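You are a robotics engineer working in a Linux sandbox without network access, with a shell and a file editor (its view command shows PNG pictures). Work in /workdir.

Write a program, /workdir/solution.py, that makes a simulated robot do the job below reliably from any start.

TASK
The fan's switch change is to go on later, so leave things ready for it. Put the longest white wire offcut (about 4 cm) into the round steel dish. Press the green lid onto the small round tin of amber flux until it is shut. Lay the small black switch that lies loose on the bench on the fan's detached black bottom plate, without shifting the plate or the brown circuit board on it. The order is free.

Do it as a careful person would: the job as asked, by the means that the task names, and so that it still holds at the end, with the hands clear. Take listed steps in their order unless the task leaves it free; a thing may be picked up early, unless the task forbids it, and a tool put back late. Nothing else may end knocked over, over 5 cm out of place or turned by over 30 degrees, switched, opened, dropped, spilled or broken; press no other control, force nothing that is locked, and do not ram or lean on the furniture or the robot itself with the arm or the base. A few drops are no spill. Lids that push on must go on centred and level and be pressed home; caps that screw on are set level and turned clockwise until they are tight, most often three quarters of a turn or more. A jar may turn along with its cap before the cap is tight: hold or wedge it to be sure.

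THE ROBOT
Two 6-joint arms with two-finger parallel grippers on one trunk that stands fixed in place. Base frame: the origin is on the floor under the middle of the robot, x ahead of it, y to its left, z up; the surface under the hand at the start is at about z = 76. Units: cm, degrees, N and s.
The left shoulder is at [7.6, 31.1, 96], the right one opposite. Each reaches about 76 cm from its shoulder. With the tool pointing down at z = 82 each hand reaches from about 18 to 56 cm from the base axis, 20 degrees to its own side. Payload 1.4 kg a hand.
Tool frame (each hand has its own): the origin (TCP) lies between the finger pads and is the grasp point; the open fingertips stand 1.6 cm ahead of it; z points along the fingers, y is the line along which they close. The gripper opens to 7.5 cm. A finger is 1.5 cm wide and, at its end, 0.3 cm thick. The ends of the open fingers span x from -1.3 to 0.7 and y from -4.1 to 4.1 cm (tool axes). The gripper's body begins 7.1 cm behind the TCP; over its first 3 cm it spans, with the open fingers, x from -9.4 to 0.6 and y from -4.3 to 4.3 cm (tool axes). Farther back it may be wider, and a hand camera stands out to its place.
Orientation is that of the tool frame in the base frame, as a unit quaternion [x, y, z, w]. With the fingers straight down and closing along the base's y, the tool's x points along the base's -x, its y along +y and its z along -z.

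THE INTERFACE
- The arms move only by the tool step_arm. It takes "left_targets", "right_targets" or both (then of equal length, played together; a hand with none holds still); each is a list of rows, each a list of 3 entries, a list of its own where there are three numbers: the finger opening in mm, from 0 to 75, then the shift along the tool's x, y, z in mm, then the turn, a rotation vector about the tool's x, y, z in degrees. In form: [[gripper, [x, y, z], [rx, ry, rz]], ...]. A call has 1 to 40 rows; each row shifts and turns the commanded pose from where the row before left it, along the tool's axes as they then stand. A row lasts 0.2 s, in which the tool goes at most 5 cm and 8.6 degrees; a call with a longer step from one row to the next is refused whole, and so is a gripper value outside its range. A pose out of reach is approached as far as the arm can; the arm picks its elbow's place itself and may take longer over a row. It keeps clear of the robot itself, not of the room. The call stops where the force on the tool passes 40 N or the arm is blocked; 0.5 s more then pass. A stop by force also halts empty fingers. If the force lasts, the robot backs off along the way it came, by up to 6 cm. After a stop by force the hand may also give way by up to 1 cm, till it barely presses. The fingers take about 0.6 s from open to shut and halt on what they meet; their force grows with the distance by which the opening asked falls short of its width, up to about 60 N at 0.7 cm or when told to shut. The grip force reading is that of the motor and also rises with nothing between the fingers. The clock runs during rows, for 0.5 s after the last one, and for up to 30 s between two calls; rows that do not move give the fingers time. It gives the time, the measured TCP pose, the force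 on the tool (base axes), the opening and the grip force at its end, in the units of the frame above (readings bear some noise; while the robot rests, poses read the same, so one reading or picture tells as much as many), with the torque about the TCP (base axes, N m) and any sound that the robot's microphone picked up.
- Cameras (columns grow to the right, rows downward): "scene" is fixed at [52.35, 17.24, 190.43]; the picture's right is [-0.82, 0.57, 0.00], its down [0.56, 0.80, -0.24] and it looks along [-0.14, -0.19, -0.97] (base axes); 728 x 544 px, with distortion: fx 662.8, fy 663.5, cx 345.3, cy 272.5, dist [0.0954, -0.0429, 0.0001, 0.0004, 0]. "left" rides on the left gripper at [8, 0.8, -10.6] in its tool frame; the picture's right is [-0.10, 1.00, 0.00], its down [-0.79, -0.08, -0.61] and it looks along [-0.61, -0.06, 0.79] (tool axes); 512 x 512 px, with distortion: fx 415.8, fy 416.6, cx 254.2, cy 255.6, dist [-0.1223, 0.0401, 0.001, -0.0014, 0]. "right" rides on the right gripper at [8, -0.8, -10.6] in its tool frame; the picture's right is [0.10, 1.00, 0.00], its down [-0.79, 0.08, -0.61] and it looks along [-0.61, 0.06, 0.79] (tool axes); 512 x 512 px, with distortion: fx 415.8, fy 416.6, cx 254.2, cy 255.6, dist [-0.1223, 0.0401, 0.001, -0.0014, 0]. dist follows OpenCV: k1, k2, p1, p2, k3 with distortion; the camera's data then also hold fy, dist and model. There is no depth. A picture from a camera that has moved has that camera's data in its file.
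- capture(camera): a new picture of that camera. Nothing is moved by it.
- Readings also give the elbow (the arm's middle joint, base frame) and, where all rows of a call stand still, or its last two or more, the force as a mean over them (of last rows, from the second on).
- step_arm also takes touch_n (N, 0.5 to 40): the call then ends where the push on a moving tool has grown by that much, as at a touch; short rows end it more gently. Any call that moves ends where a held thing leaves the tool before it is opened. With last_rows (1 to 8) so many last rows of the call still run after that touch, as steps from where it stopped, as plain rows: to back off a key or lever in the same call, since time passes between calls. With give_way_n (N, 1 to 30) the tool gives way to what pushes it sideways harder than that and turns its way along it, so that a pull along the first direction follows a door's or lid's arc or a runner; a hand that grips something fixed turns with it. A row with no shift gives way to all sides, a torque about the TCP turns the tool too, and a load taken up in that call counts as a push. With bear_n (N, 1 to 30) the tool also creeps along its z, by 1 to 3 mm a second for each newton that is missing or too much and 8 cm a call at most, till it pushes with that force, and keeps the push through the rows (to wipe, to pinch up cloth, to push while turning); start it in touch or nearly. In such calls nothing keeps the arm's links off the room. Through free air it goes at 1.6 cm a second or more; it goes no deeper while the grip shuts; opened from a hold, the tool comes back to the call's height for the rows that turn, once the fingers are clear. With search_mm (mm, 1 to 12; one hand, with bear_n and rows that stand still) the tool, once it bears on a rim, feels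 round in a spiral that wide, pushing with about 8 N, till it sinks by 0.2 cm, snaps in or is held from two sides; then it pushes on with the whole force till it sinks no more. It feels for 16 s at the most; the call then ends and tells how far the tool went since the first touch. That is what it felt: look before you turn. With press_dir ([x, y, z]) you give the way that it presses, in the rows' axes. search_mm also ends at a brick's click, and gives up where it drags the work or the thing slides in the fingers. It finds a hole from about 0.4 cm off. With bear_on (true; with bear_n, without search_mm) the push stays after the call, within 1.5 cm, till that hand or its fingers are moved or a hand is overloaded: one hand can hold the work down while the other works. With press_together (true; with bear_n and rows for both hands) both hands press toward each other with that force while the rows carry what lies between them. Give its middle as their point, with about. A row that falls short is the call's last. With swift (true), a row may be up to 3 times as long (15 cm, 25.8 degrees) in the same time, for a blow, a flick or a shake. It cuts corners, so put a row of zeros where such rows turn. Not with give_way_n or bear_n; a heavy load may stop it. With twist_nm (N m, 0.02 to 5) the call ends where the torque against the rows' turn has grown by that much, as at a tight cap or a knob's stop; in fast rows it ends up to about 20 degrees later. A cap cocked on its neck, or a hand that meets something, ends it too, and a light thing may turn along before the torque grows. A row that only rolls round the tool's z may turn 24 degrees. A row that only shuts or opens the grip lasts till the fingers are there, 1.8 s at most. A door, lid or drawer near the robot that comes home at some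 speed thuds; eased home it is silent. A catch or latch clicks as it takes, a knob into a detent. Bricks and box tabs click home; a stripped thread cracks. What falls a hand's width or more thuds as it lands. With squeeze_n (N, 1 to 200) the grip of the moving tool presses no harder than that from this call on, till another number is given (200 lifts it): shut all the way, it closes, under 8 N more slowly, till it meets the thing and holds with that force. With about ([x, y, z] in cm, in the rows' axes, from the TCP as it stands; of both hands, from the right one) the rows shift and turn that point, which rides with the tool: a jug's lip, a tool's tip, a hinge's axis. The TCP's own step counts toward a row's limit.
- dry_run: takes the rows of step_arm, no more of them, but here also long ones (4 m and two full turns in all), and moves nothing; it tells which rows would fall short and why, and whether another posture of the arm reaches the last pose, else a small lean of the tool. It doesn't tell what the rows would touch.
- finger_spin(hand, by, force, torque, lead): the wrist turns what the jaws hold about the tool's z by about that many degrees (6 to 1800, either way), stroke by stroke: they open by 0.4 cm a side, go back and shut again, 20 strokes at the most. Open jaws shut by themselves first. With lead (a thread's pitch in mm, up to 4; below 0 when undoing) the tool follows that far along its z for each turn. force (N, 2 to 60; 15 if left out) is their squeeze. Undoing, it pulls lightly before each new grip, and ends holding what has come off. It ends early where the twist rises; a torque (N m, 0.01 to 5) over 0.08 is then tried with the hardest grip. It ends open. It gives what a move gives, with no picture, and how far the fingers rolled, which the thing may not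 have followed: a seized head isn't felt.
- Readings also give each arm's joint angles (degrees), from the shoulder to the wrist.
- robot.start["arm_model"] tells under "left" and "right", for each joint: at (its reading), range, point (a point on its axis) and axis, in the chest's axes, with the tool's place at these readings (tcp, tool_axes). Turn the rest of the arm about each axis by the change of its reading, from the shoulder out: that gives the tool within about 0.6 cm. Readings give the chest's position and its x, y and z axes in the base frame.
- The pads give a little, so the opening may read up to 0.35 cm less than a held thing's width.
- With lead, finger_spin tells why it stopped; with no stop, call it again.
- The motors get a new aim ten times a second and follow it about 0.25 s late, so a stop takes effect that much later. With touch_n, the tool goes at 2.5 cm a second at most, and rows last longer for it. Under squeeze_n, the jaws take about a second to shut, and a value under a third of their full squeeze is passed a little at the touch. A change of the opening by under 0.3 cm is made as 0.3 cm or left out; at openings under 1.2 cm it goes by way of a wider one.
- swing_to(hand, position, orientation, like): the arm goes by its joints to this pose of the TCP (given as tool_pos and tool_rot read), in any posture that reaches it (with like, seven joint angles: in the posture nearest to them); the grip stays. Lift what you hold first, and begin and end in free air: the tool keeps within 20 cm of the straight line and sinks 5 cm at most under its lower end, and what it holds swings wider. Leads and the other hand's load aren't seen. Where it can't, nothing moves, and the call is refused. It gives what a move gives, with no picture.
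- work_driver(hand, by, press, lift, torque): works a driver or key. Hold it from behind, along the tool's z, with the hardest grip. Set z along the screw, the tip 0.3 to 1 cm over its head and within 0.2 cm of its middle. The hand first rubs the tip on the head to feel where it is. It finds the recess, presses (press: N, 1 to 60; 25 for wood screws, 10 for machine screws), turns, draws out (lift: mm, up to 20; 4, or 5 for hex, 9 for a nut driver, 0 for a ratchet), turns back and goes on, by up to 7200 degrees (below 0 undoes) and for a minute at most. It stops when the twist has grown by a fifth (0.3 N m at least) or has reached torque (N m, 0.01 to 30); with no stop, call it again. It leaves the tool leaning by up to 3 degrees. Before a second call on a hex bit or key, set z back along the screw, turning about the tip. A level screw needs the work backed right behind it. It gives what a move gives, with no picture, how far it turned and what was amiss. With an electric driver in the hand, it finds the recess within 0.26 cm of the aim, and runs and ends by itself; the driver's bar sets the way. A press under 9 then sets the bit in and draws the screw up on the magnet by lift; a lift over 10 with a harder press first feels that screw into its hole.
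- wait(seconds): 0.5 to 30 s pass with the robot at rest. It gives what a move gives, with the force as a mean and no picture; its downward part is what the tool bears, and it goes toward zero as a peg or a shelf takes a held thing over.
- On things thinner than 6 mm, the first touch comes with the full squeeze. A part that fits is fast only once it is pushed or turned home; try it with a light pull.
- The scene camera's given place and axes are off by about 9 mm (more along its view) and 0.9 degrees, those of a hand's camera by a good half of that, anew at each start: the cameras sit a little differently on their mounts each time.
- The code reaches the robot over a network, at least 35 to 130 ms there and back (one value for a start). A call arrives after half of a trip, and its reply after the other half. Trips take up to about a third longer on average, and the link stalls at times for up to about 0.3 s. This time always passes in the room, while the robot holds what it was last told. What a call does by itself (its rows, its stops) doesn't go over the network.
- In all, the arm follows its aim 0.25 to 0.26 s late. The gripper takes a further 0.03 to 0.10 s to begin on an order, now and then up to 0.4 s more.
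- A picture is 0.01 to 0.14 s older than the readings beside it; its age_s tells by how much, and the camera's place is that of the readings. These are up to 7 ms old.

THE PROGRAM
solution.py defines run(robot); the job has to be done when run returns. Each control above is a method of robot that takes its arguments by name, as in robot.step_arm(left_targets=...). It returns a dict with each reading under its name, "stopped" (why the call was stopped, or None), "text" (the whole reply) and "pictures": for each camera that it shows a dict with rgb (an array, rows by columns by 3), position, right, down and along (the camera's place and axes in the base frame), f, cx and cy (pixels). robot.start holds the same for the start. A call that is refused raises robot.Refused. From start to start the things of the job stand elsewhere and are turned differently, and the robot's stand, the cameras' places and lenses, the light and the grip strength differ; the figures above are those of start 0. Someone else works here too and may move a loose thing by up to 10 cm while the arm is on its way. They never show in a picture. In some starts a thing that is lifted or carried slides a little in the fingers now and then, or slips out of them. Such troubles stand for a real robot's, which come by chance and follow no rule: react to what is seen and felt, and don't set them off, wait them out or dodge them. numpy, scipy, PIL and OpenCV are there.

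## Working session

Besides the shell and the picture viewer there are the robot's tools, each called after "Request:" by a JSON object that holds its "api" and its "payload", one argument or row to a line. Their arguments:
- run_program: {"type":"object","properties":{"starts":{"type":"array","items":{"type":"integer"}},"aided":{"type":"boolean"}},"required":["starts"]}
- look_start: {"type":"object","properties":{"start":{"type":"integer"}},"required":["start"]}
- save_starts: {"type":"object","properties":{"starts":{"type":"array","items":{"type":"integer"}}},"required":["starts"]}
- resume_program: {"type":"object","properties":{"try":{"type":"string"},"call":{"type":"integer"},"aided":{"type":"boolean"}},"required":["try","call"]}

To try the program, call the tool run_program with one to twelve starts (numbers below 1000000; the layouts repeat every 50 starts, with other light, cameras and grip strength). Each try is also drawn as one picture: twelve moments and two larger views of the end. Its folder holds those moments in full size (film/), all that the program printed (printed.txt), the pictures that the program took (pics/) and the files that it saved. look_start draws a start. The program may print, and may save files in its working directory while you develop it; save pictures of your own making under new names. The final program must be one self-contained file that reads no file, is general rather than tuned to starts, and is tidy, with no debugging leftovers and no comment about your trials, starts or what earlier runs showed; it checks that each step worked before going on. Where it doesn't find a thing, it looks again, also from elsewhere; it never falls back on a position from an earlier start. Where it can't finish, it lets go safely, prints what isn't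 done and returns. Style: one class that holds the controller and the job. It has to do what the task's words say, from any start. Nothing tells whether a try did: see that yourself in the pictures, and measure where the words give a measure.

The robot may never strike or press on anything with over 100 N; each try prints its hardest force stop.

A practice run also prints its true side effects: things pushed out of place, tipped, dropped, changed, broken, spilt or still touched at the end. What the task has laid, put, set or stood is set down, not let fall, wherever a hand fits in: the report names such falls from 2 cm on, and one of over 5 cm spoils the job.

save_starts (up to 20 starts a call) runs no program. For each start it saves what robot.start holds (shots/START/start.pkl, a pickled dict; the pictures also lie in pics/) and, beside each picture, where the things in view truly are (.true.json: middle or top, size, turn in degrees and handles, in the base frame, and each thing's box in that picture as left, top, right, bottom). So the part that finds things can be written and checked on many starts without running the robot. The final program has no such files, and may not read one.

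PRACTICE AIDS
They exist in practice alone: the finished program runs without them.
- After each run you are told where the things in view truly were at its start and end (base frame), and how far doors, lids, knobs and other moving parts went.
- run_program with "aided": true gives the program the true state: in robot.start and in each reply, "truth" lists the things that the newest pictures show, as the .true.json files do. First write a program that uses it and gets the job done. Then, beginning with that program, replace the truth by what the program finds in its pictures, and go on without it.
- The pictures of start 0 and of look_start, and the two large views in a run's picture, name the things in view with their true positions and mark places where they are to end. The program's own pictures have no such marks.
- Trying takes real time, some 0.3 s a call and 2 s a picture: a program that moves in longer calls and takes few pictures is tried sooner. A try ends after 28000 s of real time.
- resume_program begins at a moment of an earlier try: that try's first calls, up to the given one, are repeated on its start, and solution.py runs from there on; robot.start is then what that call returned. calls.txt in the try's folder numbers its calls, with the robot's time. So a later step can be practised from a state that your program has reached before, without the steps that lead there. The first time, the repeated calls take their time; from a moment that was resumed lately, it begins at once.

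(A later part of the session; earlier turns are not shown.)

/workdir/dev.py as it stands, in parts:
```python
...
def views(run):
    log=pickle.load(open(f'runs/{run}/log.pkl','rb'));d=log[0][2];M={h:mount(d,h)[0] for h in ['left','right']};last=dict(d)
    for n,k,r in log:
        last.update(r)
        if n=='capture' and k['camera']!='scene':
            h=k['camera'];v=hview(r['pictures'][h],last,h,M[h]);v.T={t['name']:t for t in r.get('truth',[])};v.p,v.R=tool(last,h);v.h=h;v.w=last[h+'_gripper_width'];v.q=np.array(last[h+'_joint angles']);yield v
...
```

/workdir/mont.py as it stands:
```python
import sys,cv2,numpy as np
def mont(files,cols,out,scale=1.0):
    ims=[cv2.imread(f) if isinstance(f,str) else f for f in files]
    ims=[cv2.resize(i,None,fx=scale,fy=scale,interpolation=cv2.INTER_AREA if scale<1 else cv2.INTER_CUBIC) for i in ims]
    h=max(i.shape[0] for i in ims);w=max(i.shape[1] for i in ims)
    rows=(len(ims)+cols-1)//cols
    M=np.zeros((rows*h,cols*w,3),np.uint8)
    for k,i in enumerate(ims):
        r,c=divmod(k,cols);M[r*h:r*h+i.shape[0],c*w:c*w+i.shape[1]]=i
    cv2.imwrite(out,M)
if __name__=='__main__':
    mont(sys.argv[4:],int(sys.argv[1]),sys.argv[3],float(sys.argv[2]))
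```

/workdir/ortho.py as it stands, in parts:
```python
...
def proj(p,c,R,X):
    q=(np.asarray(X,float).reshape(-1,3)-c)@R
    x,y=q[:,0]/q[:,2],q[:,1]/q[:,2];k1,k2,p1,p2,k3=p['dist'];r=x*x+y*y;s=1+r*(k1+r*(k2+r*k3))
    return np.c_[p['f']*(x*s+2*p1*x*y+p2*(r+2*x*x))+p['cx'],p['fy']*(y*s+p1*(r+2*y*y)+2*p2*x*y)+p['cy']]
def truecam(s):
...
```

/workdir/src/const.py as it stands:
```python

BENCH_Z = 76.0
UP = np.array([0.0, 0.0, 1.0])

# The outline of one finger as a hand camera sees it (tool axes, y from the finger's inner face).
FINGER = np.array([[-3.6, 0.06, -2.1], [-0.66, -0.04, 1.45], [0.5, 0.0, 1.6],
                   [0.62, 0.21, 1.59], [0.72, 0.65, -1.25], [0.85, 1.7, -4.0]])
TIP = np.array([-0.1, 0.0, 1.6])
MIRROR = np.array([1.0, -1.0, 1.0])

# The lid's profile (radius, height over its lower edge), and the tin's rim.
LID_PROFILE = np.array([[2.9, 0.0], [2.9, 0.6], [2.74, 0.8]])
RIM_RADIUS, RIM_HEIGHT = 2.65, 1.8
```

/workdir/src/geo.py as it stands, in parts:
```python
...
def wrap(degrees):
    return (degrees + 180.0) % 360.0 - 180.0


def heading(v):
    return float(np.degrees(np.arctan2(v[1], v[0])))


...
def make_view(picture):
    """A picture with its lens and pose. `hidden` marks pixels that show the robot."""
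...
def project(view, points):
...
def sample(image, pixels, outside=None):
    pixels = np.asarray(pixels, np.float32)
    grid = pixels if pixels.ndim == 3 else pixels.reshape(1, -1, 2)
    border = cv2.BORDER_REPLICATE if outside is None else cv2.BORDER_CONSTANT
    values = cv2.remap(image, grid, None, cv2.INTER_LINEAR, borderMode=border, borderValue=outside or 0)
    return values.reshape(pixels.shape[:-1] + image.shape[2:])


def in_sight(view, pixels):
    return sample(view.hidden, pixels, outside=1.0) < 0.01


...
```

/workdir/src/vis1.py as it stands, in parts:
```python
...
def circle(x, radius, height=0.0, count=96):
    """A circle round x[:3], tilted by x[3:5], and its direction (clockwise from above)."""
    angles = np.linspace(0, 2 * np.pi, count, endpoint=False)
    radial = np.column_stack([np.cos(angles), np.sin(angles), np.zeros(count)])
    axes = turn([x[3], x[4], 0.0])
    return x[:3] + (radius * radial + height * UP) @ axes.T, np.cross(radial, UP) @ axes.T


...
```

View /workdir/v/b.png

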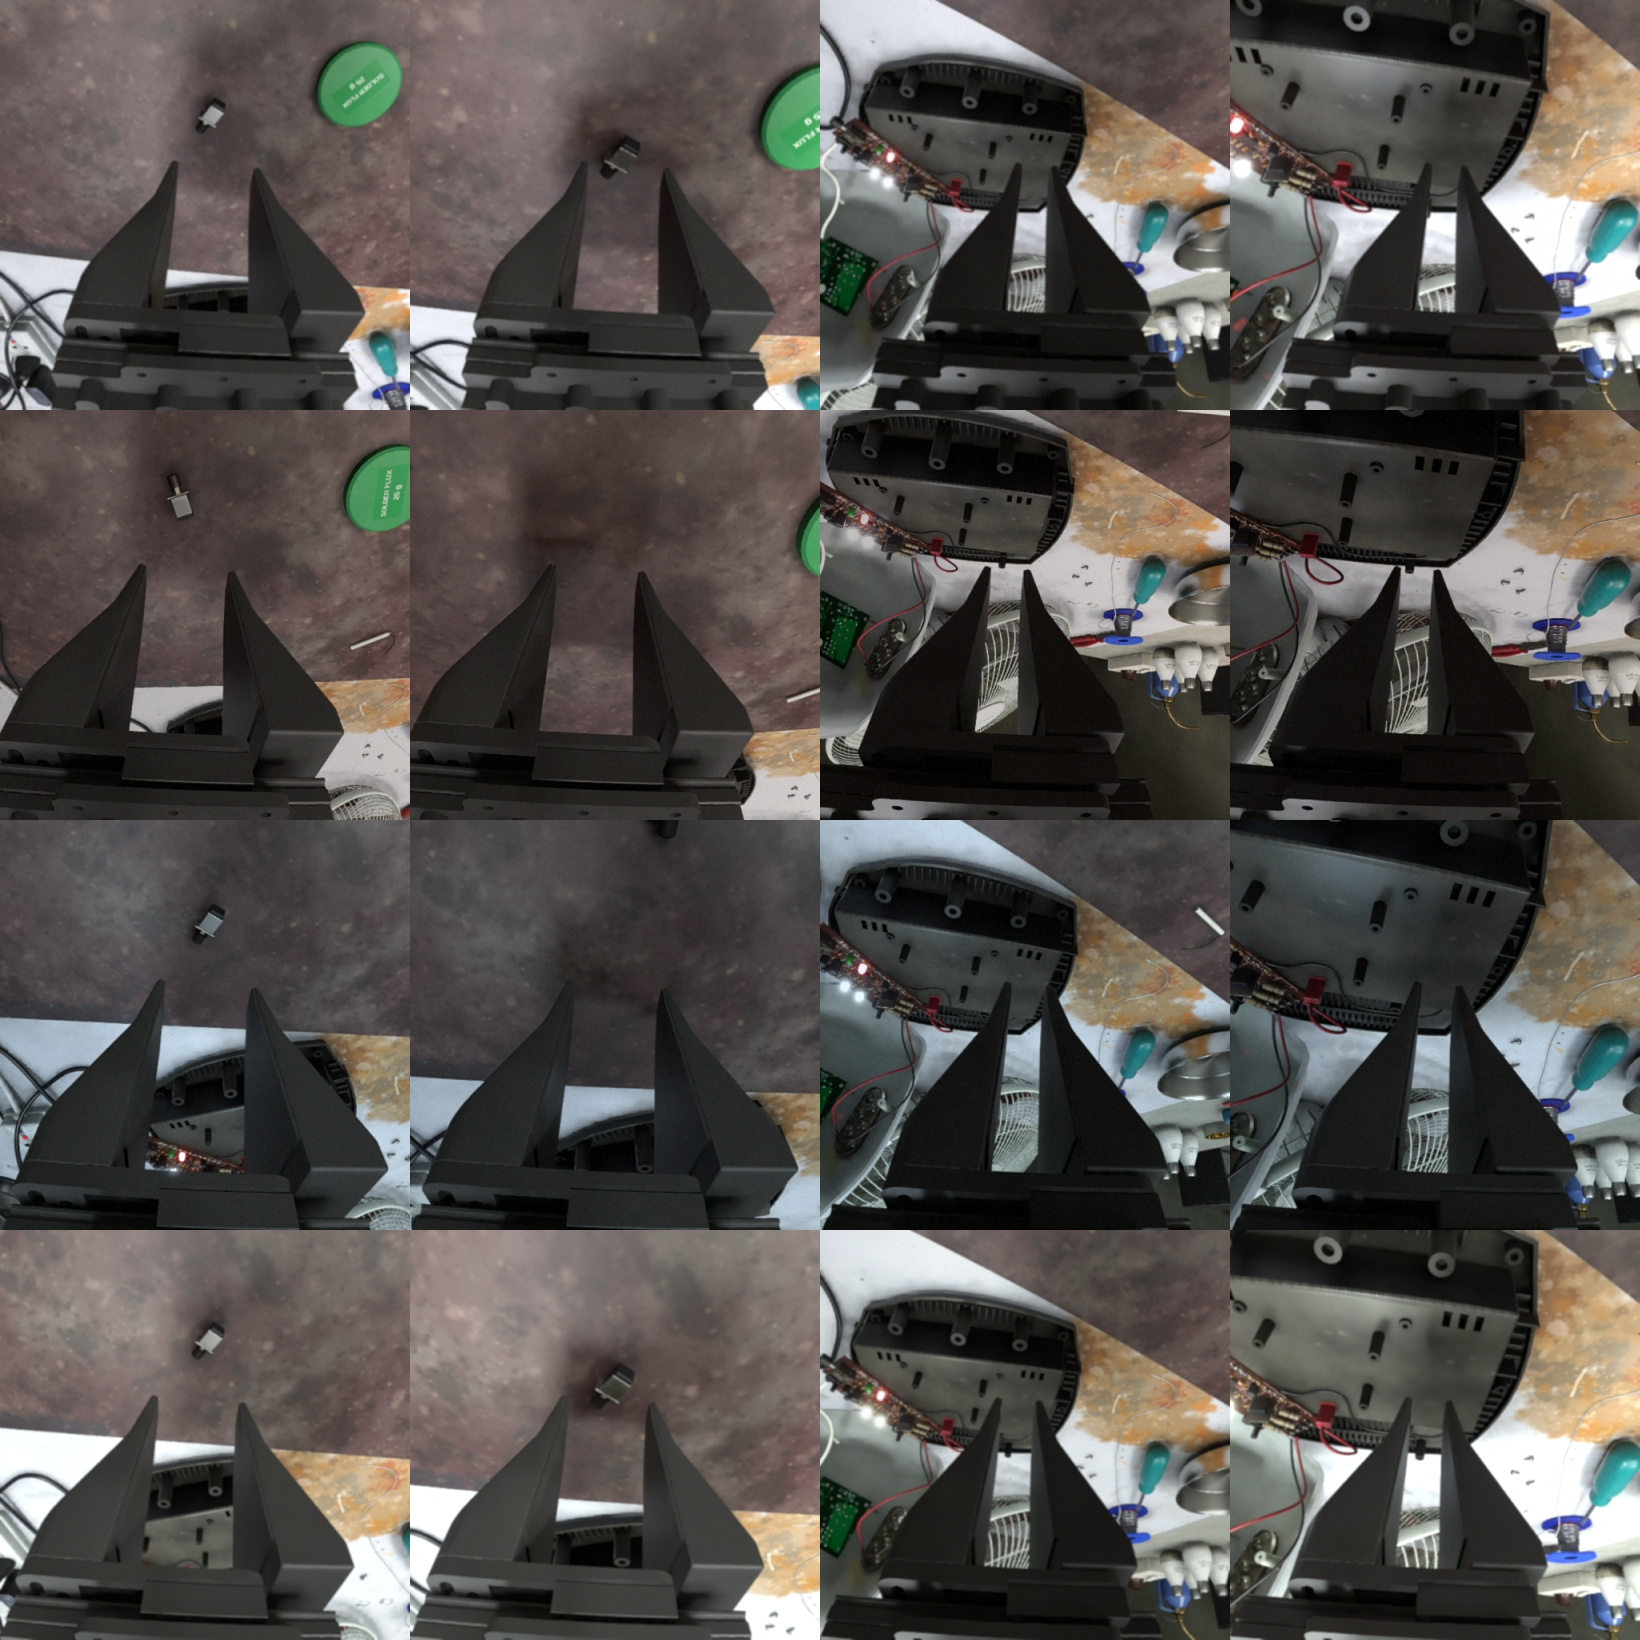

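View /workdir/v/a.png

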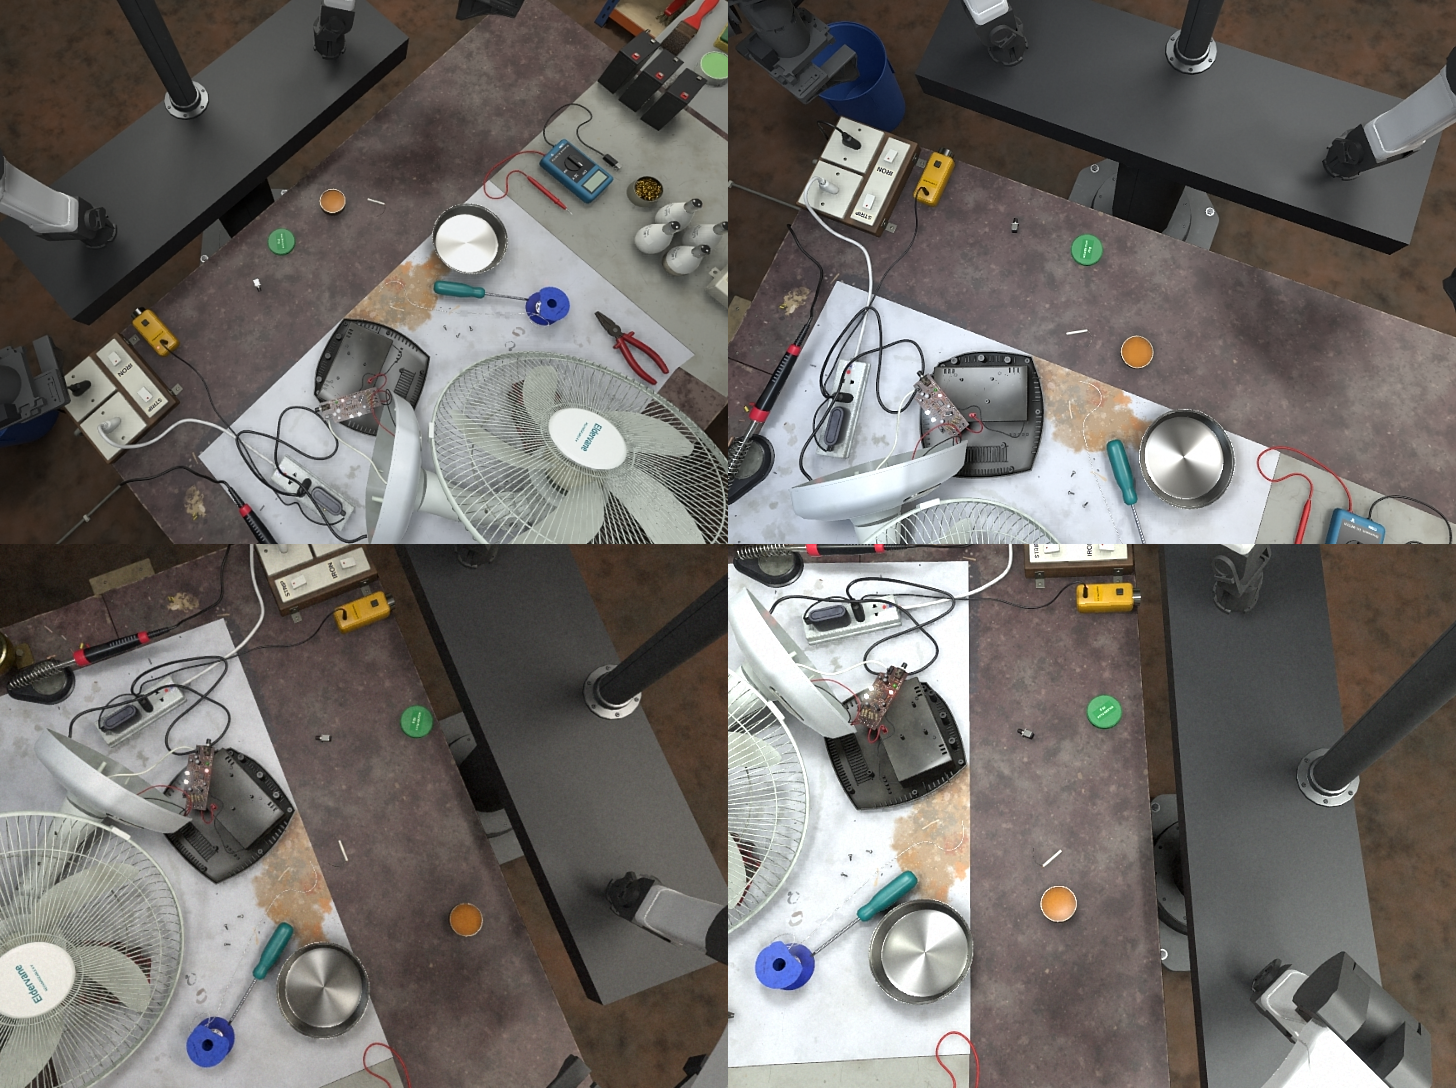

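```bash
cd /workdir && sed -i "s#glob.glob(f'runs/{run}\*/log.pkl')\[0\]#f'runs/{run}/log.pkl'#" dev.py && cat > t3.py <<'E'
from dev import *
out=[]
for s in [2,15,23,38]:
    V=[v for v in views(f'007_start{s}') if v.h=='right'][:3]
    for v in V:
        t=v.T.get('new power switch')
        if t is None: continue
        u=project(v,np.array(t['centre'])).astype(int)
        if u.min()<40 or u.max()>460: continue
        im=cv2.resize(cv2.getRectSubPix(v.rgb[...,::-1].astype(np.uint8),(90,90),tuple(u.astype(float))),None,fx=4,fy=4,interpolation=cv2.INTER_CUBIC)
        out.append((255*(im/255)**.7).astype(np.uint8))
        print(s,t['centre'],t['yaw'],t['tilt'],t['foot_top_z'],v.T.get('new power switch button',{}).get('centre'),v.T.get('new power switch button',{}).get('axis'))
mont(out,4,'v/c.png')
E
python3 t3.py
```

```text
2 [31.0, -14.7, 76.7] -24.0 16 [75.9, 77.5] [32.5, -15.3, 76.4] [-0.88, 0.39, 0.27]
2 [31.0, -14.7, 76.7] -24.0 16 [75.9, 77.5] [32.5, -15.3, 76.4] [-0.88, 0.39, 0.27]
2 [31.0, -14.7, 76.7] -24.0 16 [75.9, 77.5] [32.5, -15.3, 76.4] [-0.88, 0.39, 0.27]
15 [33.7, -18.6, 76.7] -162.0 16 [75.9, 77.5] [32.2, -19.1, 76.4] [0.91, 0.3, 0.27]
15 [30.4, -25.8, 76.7] -7.0 11 [75.9, 77.4] [32.0, -26.0, 76.6] [-0.97, 0.12, 0.19]
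23 [39.3, -12.0, 76.7] -28.0 16 [75.9, 77.5] [40.7, -12.8, 76.4] [-0.85, 0.45, 0.27]
38 [38.9, -11.9, 76.7] -31.0 16 [75.9, 77.5] [40.3, -12.7, 76.4] [-0.83, 0.49, 0.27]
38 [38.9, -11.9, 76.7] -31.0 16 [75.9, 77.5] [40.3, -12.7, 76.4] [-0.83, 0.49, 0.27]
38 [38.9, -11.9, 76.7] -31.0 16 [75.9, 77.5] [40.3, -12.7, 76.4] [-0.83, 0.49, 0.27]
```

View /workdir/v/c.png

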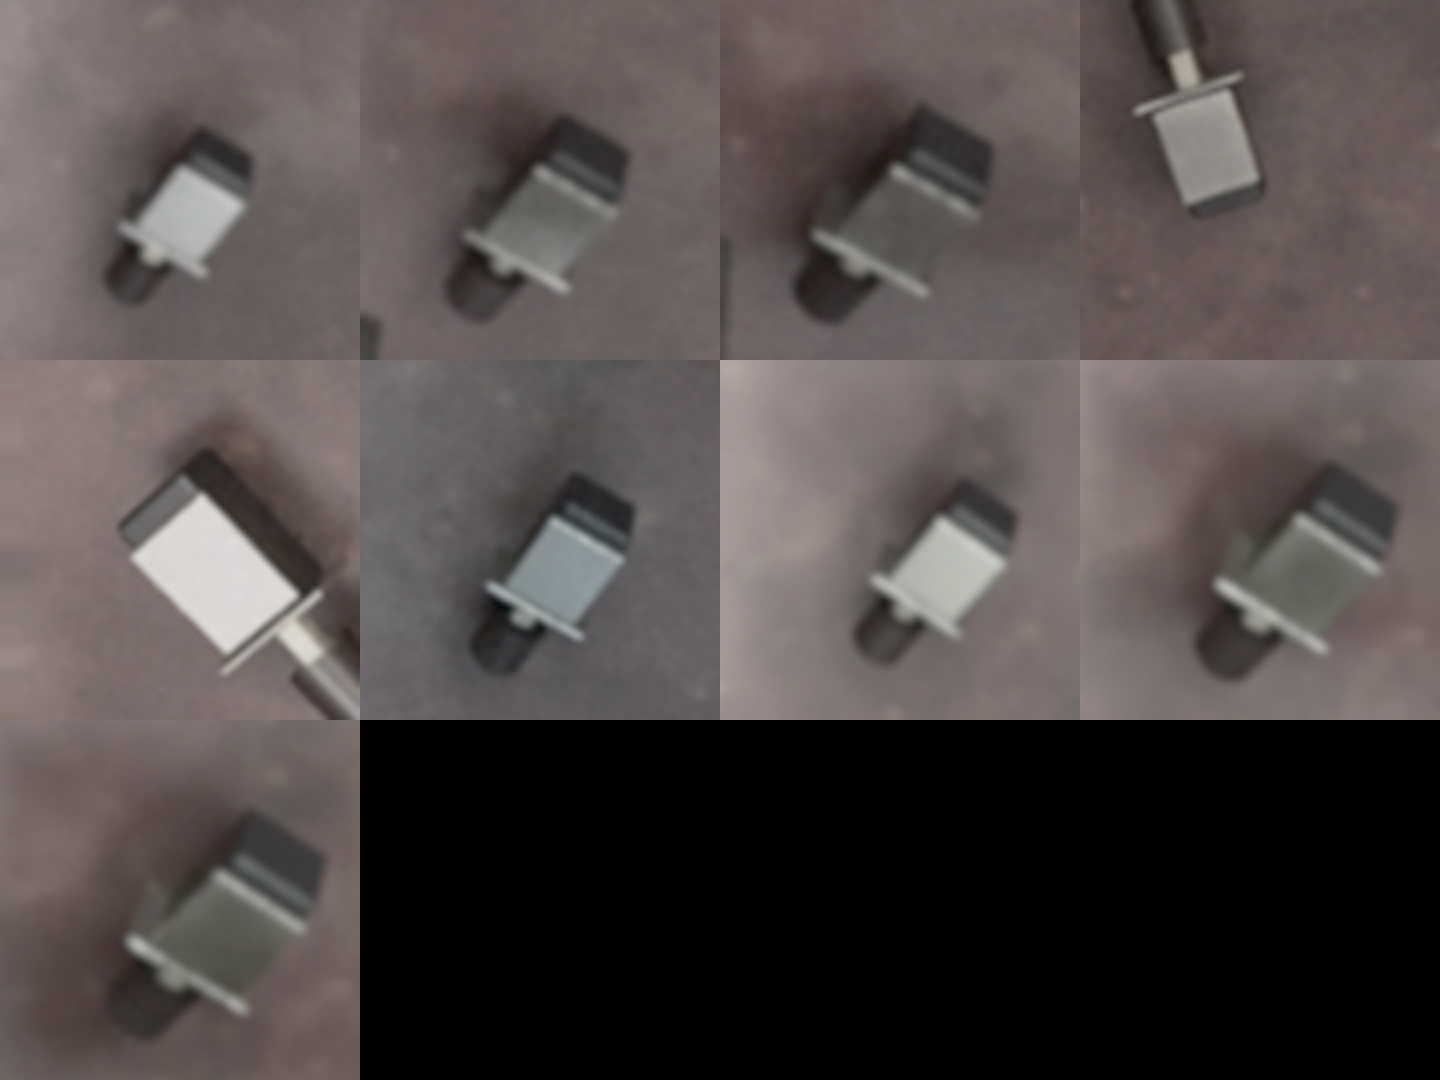

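```bash
cd /workdir
cat > t4.py <<'E'
from dev import *
for s in [2,15,23,38]:
    for i,v in enumerate(views(f'007_start{s}')):
        for n,f,dz in [('flux tin lid',fit_lid,-.4),('flux tin',fit_rim,.9)]:
            t=v.T.get(n)
            if not t: continue
            c=np.array(t['centre'])+[0,0,dz];u=project(v,c)
            if u.min()<90 or u.max()>400 or np.linalg.norm(c[:2]-v.p[:2])>4: continue
            best=max((f(v,np.r_[c+[a,b,0],0,0]) for a in(-1,0,1) for b in(-1,0,1)),key=lambda r:r[1])
            x,q=best
            print(s,v.h,n[:12].ljust(12),'h %.1f'%(v.p[2]-77.6),'err',x[:3]-c,'tilt',np.degrees(x[3:]),'q %.2f'%q)
E
python3 t4.py
```

```text
2 left flux tin     h 8.7 err [ 0.2  -0.88  0.05] tilt [-2.85 -3.02] q 0.69
2 left flux tin     h 5.4 err [ 0.03 -0.87 -0.01] tilt [-1.54 -1.39] q 0.67
2 left flux tin     h 3.7 err [ 0.07 -0.81 -0.1 ] tilt [-1.4  -1.04] q 0.71
2 right flux tin lid h 9.1 err [-0.05  0.58 -0.02] tilt [-0.51  0.86] q 1.00
2 right flux tin lid h 4.4 err [-0.08  0.61  0.01] tilt [-1.13  2.06] q 1.00
2 right flux tin lid h 2.3 err [-0.08  0.63 -0.06] tilt [-1.62  1.53] q 0.98
15 left flux tin     h 8.3 err [ 0.19 -0.63  0.14] tilt [-3.04 -0.71] q 1.00
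15 left flux tin     h 5.7 err [ 0.08 -0.47 -0.01] tilt [-2.8  -0.61] q 0.98
15 left flux tin     h 3.6 err [ 0.06 -0.42 -0.  ] tilt [-2.8  -0.76] q 0.98
15 right flux tin lid h 9.2 err [-0.12 -1.29 -0.19] tilt [-2.78  3.83] q 1.00
15 right flux tin lid h 4.6 err [ 0.06 -1.05 -0.17] tilt [-2.94  3.86] q 1.00
15 right flux tin lid h 2.4 err [ 0.17 -0.96 -0.23] tilt [-2.75  2.08] q 0.94
23 left flux tin     h 8.8 err [ 0.42 -0.43 -0.23] tilt [-1.09 -1.79] q 1.00
23 left flux tin     h 5.2 err [ 0.34 -0.37 -0.26] tilt [-1.19 -1.83] q 0.96
23 left flux tin     h 3.4 err [ 0.16 -0.34  0.02] tilt [-1.26  0.45] q 0.90
23 right flux tin lid h 8.8 err [-0.05  0.72 -0.29] tilt [-0.18  0.63] q 1.00
23 right flux tin lid h 4.3 err [-0.08  0.66 -0.24] tilt [-0.82  2.28] q 1.00
23 right flux tin lid h 2.2 err [-0.09  0.59 -0.23] tilt [-1.77  2.6 ] q 1.00
38 left flux tin     h 8.9 err [-0.26  0.43 -0.16] tilt [-0.31  2.74] q 1.00
38 left flux tin     h 5.5 err [-0.17  0.46 -0.2 ] tilt [-0.19  2.89] q 0.98
38 left flux tin     h 3.6 err [-0.07  0.48 -0.18] tilt [-0.38  2.84] q 0.95
38 right flux tin lid h 8.9 err [-0.03  1.07 -0.25] tilt [1.11 0.86] q 1.00
38 right flux tin lid h 4.3 err [-0.12  0.94 -0.32] tilt [1.67 1.61] q 1.00
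38 right flux tin lid h 2.2 err [-0.16  0.85 -0.27] tilt [0.67 0.92] q 0.96
```

```bash
cd /workdir && python3 - <<'E'
import pickle,numpy as np
d=pickle.load(open('shots/0/start.pkl','rb'))
print([k for k in d])
for h in ['left','right']: print(h,d['arm_model'][h])
import glob
for f in sorted(glob.glob('runs/00[3-6]*/log.pkl')):
    L=pickle.load(open(f,'rb'))
    for n,k,r in L:
        if n=='dry_run': print(f,r)
        if n=='step_arm' and ('short' in r['text'] or r['stopped'] or r.get('heard')): print(f,repr(r['stopped']),r.get('heard'),[l for l in r['text'].split('\n') if not l.startswith(('left','right','time','chest'))])
print(L[3][2].keys());print(L[1][2]['text'])
E
```

```text
['stopped', 'text', 'time_s', 'left_tool_pos', 'left_tool_rot', 'left_wrist_force', 'left_torque', 'left_gripper_width', 'left_grasp_force', 'left_joint angles', 'left_elbow', 'right_tool_pos', 'right_tool_rot', 'right_wrist_force', 'right_torque', 'right_gripper_width', 'right_grasp_force', 'right_joint angles', 'right_elbow', 'chest position', 'chest axes', 'pictures', 'arm_model']
left {'at': [-35.07, 5.08, 0.0, 96.64, 77.99, 90.7, -34.96], 'range': [[-148.0, 173.0], [-88.0, 118.0], [0.0, 0.0], [2.0, 175.0], [-88.0, 88.0], [2.0, 178.0], [-118.0, 118.0]], 'point': [[6.0, 30.0, -4.09], [7.64, 31.15, 0.0], [7.64, 31.15, 0.0], [9.55, 32.49, 26.3], [30.18, 46.98, 27.2], [33.44, 49.27, 19.82], [30.2, 47.05, 16.27]], 'axis': [[0.0, 0.0, -1.0], [-0.5746, 0.8184, 0.0], [0.0, 0.0, 0.0], [-0.5746, 0.8184, 0.0], [-0.5746, 0.8184, 0.0], [0.8184, 0.5746, 0.0051], [0.0029, -0.013, 0.9999]], 'slides': [False, False, False, False, False, False, False], 'tcp': [25.76, 47.21, 3.18], 'tool_axes': [[-1.0, -0.0021, 0.0029], [-0.0021, 0.9999, 0.013], [-0.0029, 0.013, -0.9999]]}
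right {'at': [41.39, 11.12, 0.0, 89.21, 79.26, 89.6, 41.23], 'range': [[-148.0, 173.0], [-88.0, 118.0], [0.0, 0.0], [2.0, 175.0], [-88.0, 88.0], [2.0, 178.0], [-118.0, 118.0]], 'point': [[6.0, -30.0, -4.09], [7.5, -28.68, 0.0], [7.5, -28.68, 0.0], [11.32, -25.31, 25.9], [30.21, -8.66, 27.41], [33.21, -6.02, 20.04], [30.25, -8.59, 16.48]], 'axis': [[0.0, 0.0, 1.0], [-0.6612, 0.7502, 0.0], [0.0, 0.0, 0.0], [-0.6612, 0.7502, 0.0], [-0.6612, 0.7502, 0.0], [-0.7502, -0.6611, -0.007], [0.0006, 0.0099, -1.0]], 'slides': [False, False, False, False, False, False, False], 'tcp': [25.86, -8.48, 3.38], 'tool_axes': [[-1.0, -0.0029, -0.0006], [-0.0029, 0.9999, 0.0099], [0.0006, 0.0099, -1.0]]}
runs/003_start0/log.pkl "stopped in row 13 (right hand): the force on the tool changed by as much as was asked; the commanded pose now lies on the row's line, as far along as the tool got" None ["stopped in row 13 (right hand): the force on the tool changed by as much as was asked; the commanded pose now lies on the row's line, as far along as the tool got"]
runs/003_start0/log.pkl {'stopped': None, 'text': "right hand would fall short: row 1 (row 1: the arm can't take that pose from this posture; short by 20.5 cm and 0.0 degrees; no clear posture reaches the last pose from here)", 'right hand would fall short': "row 1 (row 1: the arm can't take that pose from this posture; short by 20.5 cm and 0.0 degrees; no clear posture reaches the last pose from here)", 'truth': [{'name': 'white wire offcut', 'centre': [39.1, 17.7, 76.2], 'size': [3.7, 0.4, 0.4], 'yaw': -112.0, 'tilt': 0, 'foot_top_z': [76.0, 76.4]}, {'name': 'screw dish', 'centre': [55.0, 22.0, 78.1], 'size': [15.0, 14.6, 4.2], 'yaw': -90.0, 'tilt': 0, 'foot_top_z': [76.0, 80.2]}, {'name': 'flux tin lid', 'centre': [33.8, -19.1, 76.4], 'size':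 [5.8, 5.8, 0.8], 'yaw': 85.0, 'tilt': 0, 'foot_top_z': [76.0, 76.8]}, {'name': 'flux tin', 'centre': [24.2, 2.9, 76.9], 'size': [5.4, 5.4, 1.8], 'yaw': 129.0, 'tilt': 0, 'foot_top_z': [76.0, 77.8]}, {'name': 'new power switch', 'centre': [43.8, -2.9, 76.7], 'size': [1.6, 1.4, 1.2], 'yaw': 127.0, 'tilt': 16, 'foot_top_z': [75.9, 77.5]}, {'name': 'fan bottom plate', 'centre': [60.4, -11.4, 78.7], 'size': [20.8, 20.6, 5.4], 'yaw': -68.0, 'tilt': 0, 'foot_top_z': [76.0, 81.4]}, {'name': 'yellow torch', 'centre': [24.9, -35.5, 77.5], 'size': [4.0, 10.5, 3.0], 'yaw': -90.0, 'tilt': 0, 'foot_top_z': [76.0, 79.0]}, {'name': 'new power switch button', 'centre': [42.8, -1.6, 76.4], 'handles': [[42.6, -1.3, 76.3]], 'moves': 'slides', 'axis': [0.58, -0.77, 0.27], 'now': -0.0, 'shut_open': [0.0, 0.3]}, {'name': 'power strip switch', 'centre': [34.1, -43.5, 80.0], 'handles': [[34.1, -43.5, 80.3]], 'moves': 'turns', 'axis': [0.0, 1.0, 0.0], 'pivot': [34.0, -43.5, 79.8], 'now': 12.0, 'shut_open': [-12.0, 12.0]}, {'name': 'charger lead', 'centre': [51.5, -36.1, 77.8], 'corners': [[73.0, -34.3, 79.9], [74.2, -31.5, 80.6], [28.8, -35.1, 81.3], [28.8, -35.1, 81.3]], 'top_z': 83.2}, {'name': 'worn power switch button', 'centre': [58.1, -22.8, 80.7], 'handles': [[57.9, -23.2, 80.7]], 'moves': 'slides', 'axis': [0.47, 0.88, 0.0], 'now': -0.0, 'shut_open': [0.0, 0.3]}, {'name': 'worn power switch', 'centre': [58.9, -21.4, 80.5], 'size': [1.6, 1.4, 1.2], 'yaw': -118.0, 'tilt': 0, 'foot_top_z': [79.9, 81.1]}, {'name': 'soldering iron switch', 'centre': [24.9, -43.5, 80.0], 'handles': [[24.9, -43.5, 80.3]], 'moves': 'turns', 'axis': [0.0, 1.0, 0.0], 'pivot': [25.0, -43.5, 79.8], 'now': -12.0, 'shut_open': [-12.0, 12.0]}, {'name': 'power strip cord', 'centre': [44.5, -43.5, 79.0], 'corners': [[59.6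, -35.1, 77.1], [59.6, -35.1, 77.1], [34.3, -50.8, 83.8], [34.3, -50.8, 83.8]], 'top_z': 86.5}, {'name': 'fan control board', 'centre': [61.9, -17.9, 80.7], 'size': [10.8, 4.1, 1.4], 'yaw': -118.0, 'tilt': 0, 'foot_top_z': [80.0, 81.4]}, {'name': 'black battery wire', 'centre': [61.1, -8.8, 79.6], 'corners': [[61.0, -15.0, 80.2], [61.6, -4.2, 78.7], [59.3, -4.1, 78.2], [61.0, -15.0, 80.2]], 'top_z': 80.2}], 'pictures': {}}
runs/004_start0/log.pkl "stopped in row 2 (right hand): the force on the tool changed by as much as was asked; the commanded pose now lies on the row's line, as far along as the tool got" None ["stopped in row 2 (right hand): the force on the tool changed by as much as was asked; the commanded pose now lies on the row's line, as far along as the tool got"]
runs/006_start0/log.pkl None snap ['heard: snap']
runs/006_start0/log.pkl None None []
dict_keys(['stopped', 'text', 'taken', 'truth', 'pictures'])
time_s: 2.0
left_tool_pos: [25.77, 47.21, 99.18]
left_tool_rot: [-0.001, 1.0, 0.007, -0.002]
left_wrist_force: [-0.6, -0.4, 0.9]
left_torque: [0.01, 0.03, 0.03]
left_gripper_width: 7.5
left_grasp_force: 0.1
left_joint angles: [-35.1, 5.1, 0.0, 96.6, 78.0, 90.7, -35.0]
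left_elbow: [9.6, 32.48, 122.34]
right_tool_pos: [33.85, -18.86, 84.84]
right_tool_rot: [-0.171, 0.985, 0.001, 0.004]
right_wrist_force: [0.6, 0.9, 2.2]
right_torque: [0.06, 0.06, -0.06]
right_gripper_width: 7.5
right_grasp_force: 0.1
right_joint angles: [21.5, 21.8, 0.0, 109.4, 48.3, 90.0, 1.8]
right_elbow: [17.01, -25.69, 120.51]
right joints allow a turn about the tool's z of: [120.0, -120.0]
chest position: [0.01, 0.01, 95.99]
chest axes: [[1.0, 0.0, 0.0], [0.0, 1.0, 0.0], [0.0, 0.0, 1.0]]
```

```bash
cd /workdir && cat > t5.py <<'E'
from ortho import *
C=[truecam(s) for s in range(40)]
out=[]
for z in [77.2,79.7]:
    # plate frame: u along heading 22 deg, v to its left
    a=np.radians(22);U=np.array([np.cos(a),np.sin(a),0]);V=np.array([-np.sin(a),np.cos(a),0])
    us=np.arange(13,-13,-.03);vs=np.arange(13,-13,-.03);g=np.stack(np.meshgrid(us,vs,indexing='ij'),-1).reshape(-1,2);G=np.array([60.4,-11.4,z])+g[:,:1]*U+g[:,1:]*V;L=[]
    for p,c,R,off,_,_ in C:
        if off is None:continue
        uv=proj(p,c,R,G+off).reshape(len(us),len(vs),2).astype(np.float32)
        L.append(cv2.remap(p['rgb'],uv,None,cv2.INTER_CUBIC))
    m=np.median(L,0);m=(255*(m/255)**.6).astype(np.uint8)[...,::-1].copy()
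    for v in range(-12,13,2):
        k=int((13-v)/.03);cv2.putText(m,str(v),(0,k),0,.5,(0,0,255));cv2.putText(m,str(v),(k,12),0,.5,(0,0,255))
        for w in range(-12,13,2):cv2.circle(m,(k,int((13-w)/.03)),2,(0,220,255),-1)
    out.append(m)
mont(out,2,'v/a.png')
E
python3 t5.py
```

```text
(no output)
```

View /workdir/v/a.png

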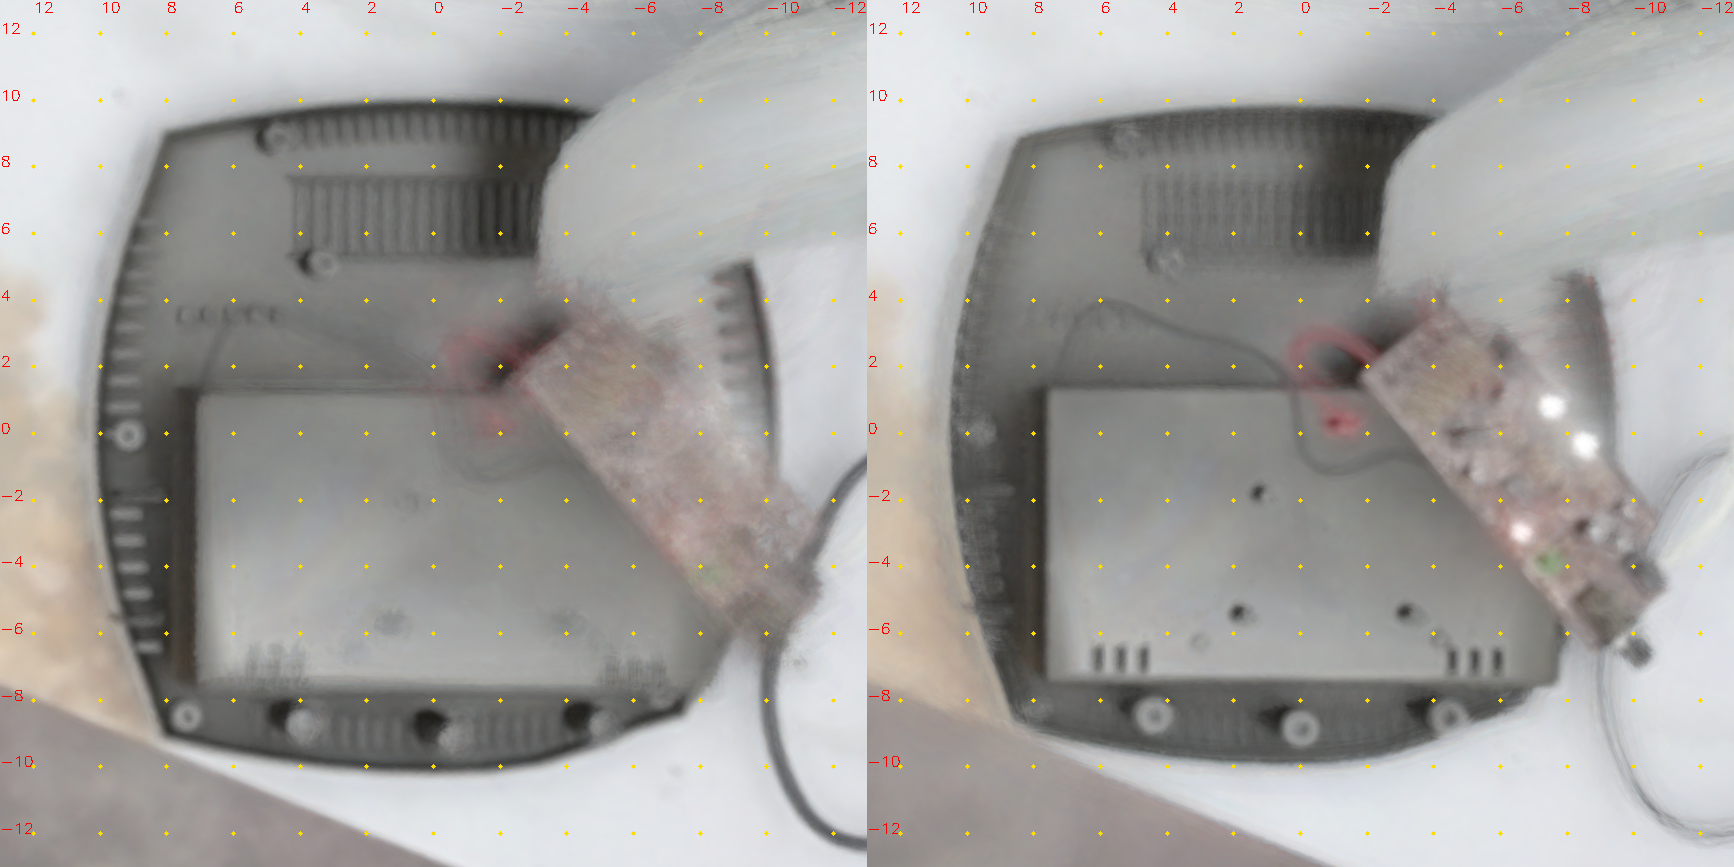

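```bash
cd /workdir
cat > src/vis2.py <<'E'


def plan_view(view, centre, half, cell, height):
    """The picture laid flat on the level `height` over the bench; rows run along x, columns along y."""
    xs, ys = (c + np.arange(-h, h + cell / 2, cell) for c, h in zip(centre[:2], np.broadcast_to(half, 2)))
    grid = np.stack(np.meshgrid(xs, ys, [BENCH_Z + height], indexing="ij"), axis=-1)[:, :, 0]
    pixels = project(view, grid)
    return SimpleNamespace(rgb=sample(view.rgb, pixels), seen=in_sight(view, pixels), grid=grid, cell=cell)


def stencil(plan, reach):
    span = np.arange(-round(reach / plan.cell), round(reach / plan.cell) + 1) * plan.cell
    return np.meshgrid(span, span, indexing="ij")


def mean_over(plan, image, shape, least=0.4):
    """The mean of the seen part of an image under a shape, at every place; NaN where too little is seen."""
    kernel, seen = (shape / shape.sum()).astype(np.float32), plan.seen.astype(np.float32)
    share = cv2.filter2D(seen, -1, kernel, borderType=cv2.BORDER_CONSTANT)
    total = cv2.filter2D(image.astype(np.float32) * seen, -1, kernel, borderType=cv2.BORDER_CONSTANT)
    return np.where(share > least, total / np.maximum(share, least), np.nan)


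def disc_and_surround(plan, image, radius, ring):
    """The mean over a disc, and the highest mean among eight sectors of a ring round it."""
    u, v = stencil(plan, ring[1])
    distance, sector = np.hypot(u, v), np.floor(np.arctan2(v, u) / (np.pi / 4)) % 8
    around = [mean_over(plan, image, (distance > ring[0]) & (distance < ring[1]) & (sector == k)) for k in range(8)]
    return mean_over(plan, image, distance < radius), np.fmax.reduce(around)


def peaks(plan, score, least, apart=3.0, count=5):
    """The best places of a score map, best first."""
    score, found = np.nan_to_num(score, nan=-9.0), []
    while len(found) < count and score.max() > least:
        place = plan.grid[np.unravel_index(score.argmax(), score.shape)]
        found.append(sighting(place, score=score.max()))
        score[np.linalg.norm(plan.grid - place, axis=-1) < apart] = -9.0
    return found


def sighting(position, yaw=0.0, score=0.0):
    """A thing's place on the bench (z is the bench's), its heading, and how well it was seen."""
    return SimpleNamespace(position=np.array([position[0], position[1], BENCH_Z]), yaw=float(yaw), score=float(score))


def find_lid(view, centre, half):
    plan = plan_view(view, centre, half, 0.2, 0.6)
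    red, green, blue = np.log(plan.rgb + 15).transpose(2, 0, 1)
    inside, around = disc_and_surround(plan, np.minimum(green - red, 3 * (green - blue)).clip(-0.1, 0.35), 2.7, (3.3, 4.3))
    return peaks(plan, inside - around, 0.08)


def find_tin(view, centre, half):
    plan = plan_view(view, centre, half, 0.2, 1.6)
    red, green, blue = np.log(plan.rgb + 15).transpose(2, 0, 1)
    inside, around = disc_and_surround(plan, np.minimum(red - blue, 2 * (green - blue)).clip(0.0, 0.9), 2.5, (2.9, 3.9))
    return peaks(plan, inside - around, 0.1)


def odd_size(plan, width):
    return 2 * int(width / plan.cell / 2) + 1


def find_wire(view, centre, half):
    """Straight pale bars of the offcut's length and thickness."""
    plan = plan_view(view, centre, half, 0.08, 0.25)
    image = cv2.GaussianBlur(np.log(plan.rgb[..., 1:].mean(axis=2) + 15), (0, 0), 0.8)
    ridge = cv2.morphologyEx(image, cv2.MORPH_TOPHAT, cv2.getStructuringElement(cv2.MORPH_ELLIPSE, (odd_size(plan, 1.0),) * 2))
    crest = cv2.dilate(ridge, np.ones((odd_size(plan, 1.2),) * 2, np.uint8))
    count, labels, stats, _ = cv2.connectedComponentsWithStats(((ridge > 0.45 * crest) & (ridge > 0.08) & plan.seen).astype(np.uint8))
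    found = []
    for label in np.flatnonzero(np.abs(stats[:, cv2.CC_STAT_AREA] * plan.cell ** 2 - 1.7) < 1.0):
        points = plan.grid[labels == label][:, :2]
        spread, directions = np.linalg.eigh(np.cov(points.T))
        width, length = np.sqrt(12 * spread)
        if abs(length - WIRE_LENGTH) < 0.7 and 0.25 < width < 0.7:
            found.append(sighting(points.mean(axis=0), heading(directions[:, 1]), ridge[labels == label].mean()))
    return sorted(found, key=lambda seen: -seen.score)


def find_switch(view, centre, half):
    """Small, partly black things with bare bench all round them."""
    plan = plan_view(view, centre, half, 0.15, 0.6)
    grey = cv2.GaussianBlur(plan.rgb.mean(axis=2), (0, 0), 0.7)
    ground = cv2.medianBlur(grey.astype(np.uint8), odd_size(plan, 4.0))
    contrast = np.log((grey + 10) / (ground + 10.0))
    u, v = stencil(plan, 1.4)
    dark = mean_over(plan, (-contrast - 0.15).clip(0, 0.5), np.hypot(u, v) < 1.4, 0.8)
    inside, around = disc_and_surround(plan, (np.abs(contrast) - 0.15).clip(0, 0.5), 1.4, (2.0, 3.0))
    return peaks(plan, np.minimum(inside, 3 * dark) - around, 0.005)
E
cat >> src/const.py <<'E'
WIRE_LENGTH = 3.7
E
cat > t6.py <<'E'
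from dev import *
import time
N={'wire':'white wire offcut','lid':'flux tin lid','tin':'flux tin','switch':'new power switch','dish':'screw dish','plate':'fan bottom plate'}
for k in sys.argv[1:]:
    f=globals()['find_'+k];row=[];t0=time.time();E=[]
    for s in range(40):
        d=pickle.load(open(f'shots/{s}/start.pkl','rb'));v=make_view(d['pictures']['scene'])
        T={t['name']:t for t in json.load(open(f'shots/{s}/pics/000_scene.true.json'))['things']}
        F=f(v,(42,0),(26,42)) if k not in('dish','plate') else f(v,(52,0),(32,45));t=T.get(N[k])
        ok=[i for i,c in enumerate(F) if t and np.linalg.norm(c.position[:2]-t['centre'][:2])<3]
        bad=[c for i,c in enumerate(F) if i not in ok]
        row.append('%d:%s/%s'%(s,'%.3f'%F[ok[0]].score if ok else ('MISS' if t else 'hid'),'%.3f@%d,%d'%(bad[0].score,*bad[0].position[:2]) if bad else '-'))
        if ok:E.append(np.r_[F[ok[0]].position[:2]-t['centre'][:2],wrap(F[ok[0]].yaw-22) if k=='plate' else wrap(2*(F[ok[0]].yaw-t['yaw']))/2 if k=='wire' else 0])
    print(k,' '.join(row),'\n  t',(time.time()-t0)/40,'err mean',np.mean(E,0),'sd',np.std(E,0),'max',np.abs(E).max(0))
E
python3 t6.py lid tin wire switch
```

```text
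lid 0:0.386/- 1:0.435/- 2:0.416/- 3:MISS/0.147@30,-6 4:0.403/- 5:0.259/- 6:0.432/- 7:0.378/- 8:0.448/- 9:MISS/0.420@31,-7 10:MISS/0.438@28,4 11:0.128/- 12:0.323/- 13:0.377/- 14:0.449/- 15:0.407/- 16:0.409/- 17:0.437/- 18:0.431/- 19:0.411/- 20:0.438/- 21:0.273/- 22:0.422/- 23:0.439/- 24:0.400/- 25:0.424/- 26:0.313/- 27:MISS/0.418@36,-3 28:0.426/- 29:0.446/- 30:0.271/- 31:0.408/- 32:0.423/- 33:0.445/- 34:0.427/- 35:0.433/- 36:0.429/- 37:0.356/- 38:MISS/0.139@25,-18 39:0.406/- 
  t 0.09568868279457092 err mean [ 0.03 -0.05  0.  ] sd [1.06 1.13 0.  ] max [2.4 2.9 0. ]
tin 0:0.798/0.109@35,-41 1:0.199/0.126@33,-41 2:0.605/0.119@17,26 3:MISS/0.630@35,20 4:0.837/0.266@28,-35 5:0.387/- 6:0.417/0.442@23,-29 7:0.323/- 8:0.631/0.276@18,-8 9:MISS/0.775@31,7 10:0.837/0.157@55,-39 11:0.685/0.139@28,-37 12:0.304/- 13:0.734/0.180@22,-40 14:0.563/- 15:0.852/- 16:0.750/0.116@23,-35 17:0.829/0.144@18,-5 18:0.821/0.116@30,-41 19:0.786/- 20:0.198/0.132@16,-12 21:MISS/0.331@24,-34 22:0.257/- 23:0.671/0.227@16,-28 24:0.826/0.103@16,-15 25:0.697/- 26:0.360/0.126@25,-35 27:MISS/0.649@48,12 28:0.752/0.591@28,-37 29:0.789/0.132@19,-5 30:0.561/- 31:0.822/0.179@16,-4 32:0.171/0.189@23,-33 33:0.800/0.113@18,-24 34:0.172/0.526@28,-42 35:0.777/0.483@22,-27 36:0.740/- 37:0.727/0.119@53,-42 38:0.655/- 39:0.174/0.119@27,20 
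  t 0.09830486178398132 err mean [-0.06  0.    0.  ] sd [1.12 1.26 0.  ] max [2.8 2.9 0. ]
wire 0:0.706/0.438@51,-9 1:0.701/0.394@67,-34 2:0.614/0.402@48,-8 3:MISS/0.520@46,5 4:0.654/0.310@60,-20 5:0.735/0.229@59,19 6:0.759/0.472@61,28 7:0.572/0.347@50,19 8:0.650/0.415@48,-11 9:MISS/0.670@46,15 10:0.543/0.299@60,-37 11:0.598/0.339@50,-9 12:0.603/0.363@66,-30 13:0.642/0.325@55,8 14:0.671/0.506@22,-34 15:0.655/0.430@61,-20 16:0.512/0.363@61,21 17:0.675/0.305@62,-15 18:0.578/0.872@60,-41 19:0.652/0.291@66,-31 20:0.594/0.394@46,-11 21:0.720/0.398@61,21 22:0.569/0.329@47,25 23:0.614/0.373@47,-4 24:0.601/0.293@66,18 25:0.493/0.261@28,-14 26:0.665/0.532@63,-36 27:MISS/0.549@41,20 28:0.658/0.354@20,-17 29:0.652/0.451@50,-5 30:0.639/0.252@48,23 31:0.601/0.378@53,-3 32:0.625/0.223@65,-35 33:0.694/0.483@49,-9 34:0.725/0.312@38,-18 35:0.559/0.253@66,-24 36:0.683/0.411@54,-10 37:0.632/0.539@58,-38 38:0.580/0.711@62,-41 39:0.604/0.400@26,26 
  t 0.11074215769767762 err mean [-0.06 -0.02  0.06] sd [1.01 1.15 0.71] max [2.06 2.84 1.34]
switch 0:MISS/0.194@66,-13 1:0.221/0.204@63,-13 2:MISS/0.213@28,-34 3:MISS/0.246@18,-16 4:MISS/0.221@25,-15 5:MISS/0.260@24,2 6:MISS/0.297@33,-36 7:MISS/0.147@41,-8 8:0.177/0.250@66,-10 9:MISS/0.188@45,-25 10:MISS/0.211@30,-27 11:MISS/0.211@27,-32 12:MISS/0.259@65,-10 13:MISS/0.315@67,-17 14:0.164/0.320@67,-13 15:MISS/0.185@30,-34 16:MISS/0.192@67,-35 17:MISS/0.237@67,-10 18:MISS/0.187@26,-37 19:MISS/0.211@32,-35 20:0.173/0.198@65,-11 21:MISS/0.293@36,-38 22:MISS/0.222@17,22 23:MISS/0.270@23,-40 24:MISS/0.182@21,-20 25:MISS/0.228@65,-10 26:MISS/0.187@29,-19 27:MISS/0.255@20,0 28:MISS/0.184@65,-13 29:0.162/0.238@18,-15 30:MISS/0.198@17,4 31:MISS/0.197@32,-30 32:MISS/0.283@33,-34 33:0.179/0.216@64,-13 34:0.226/0.204@63,-9 35:0.171/0.199@18,18 36:0.130/0.202@34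,-36 37:MISS/0.223@17,-16 38:MISS/0.230@17,16 39:MISS/0.216@25,-15 
  t 0.19553134441375733 err mean [0.09 0.03 0.  ] sd [1.19 1.17 0.  ] max [2.4 2.5 0. ]
```

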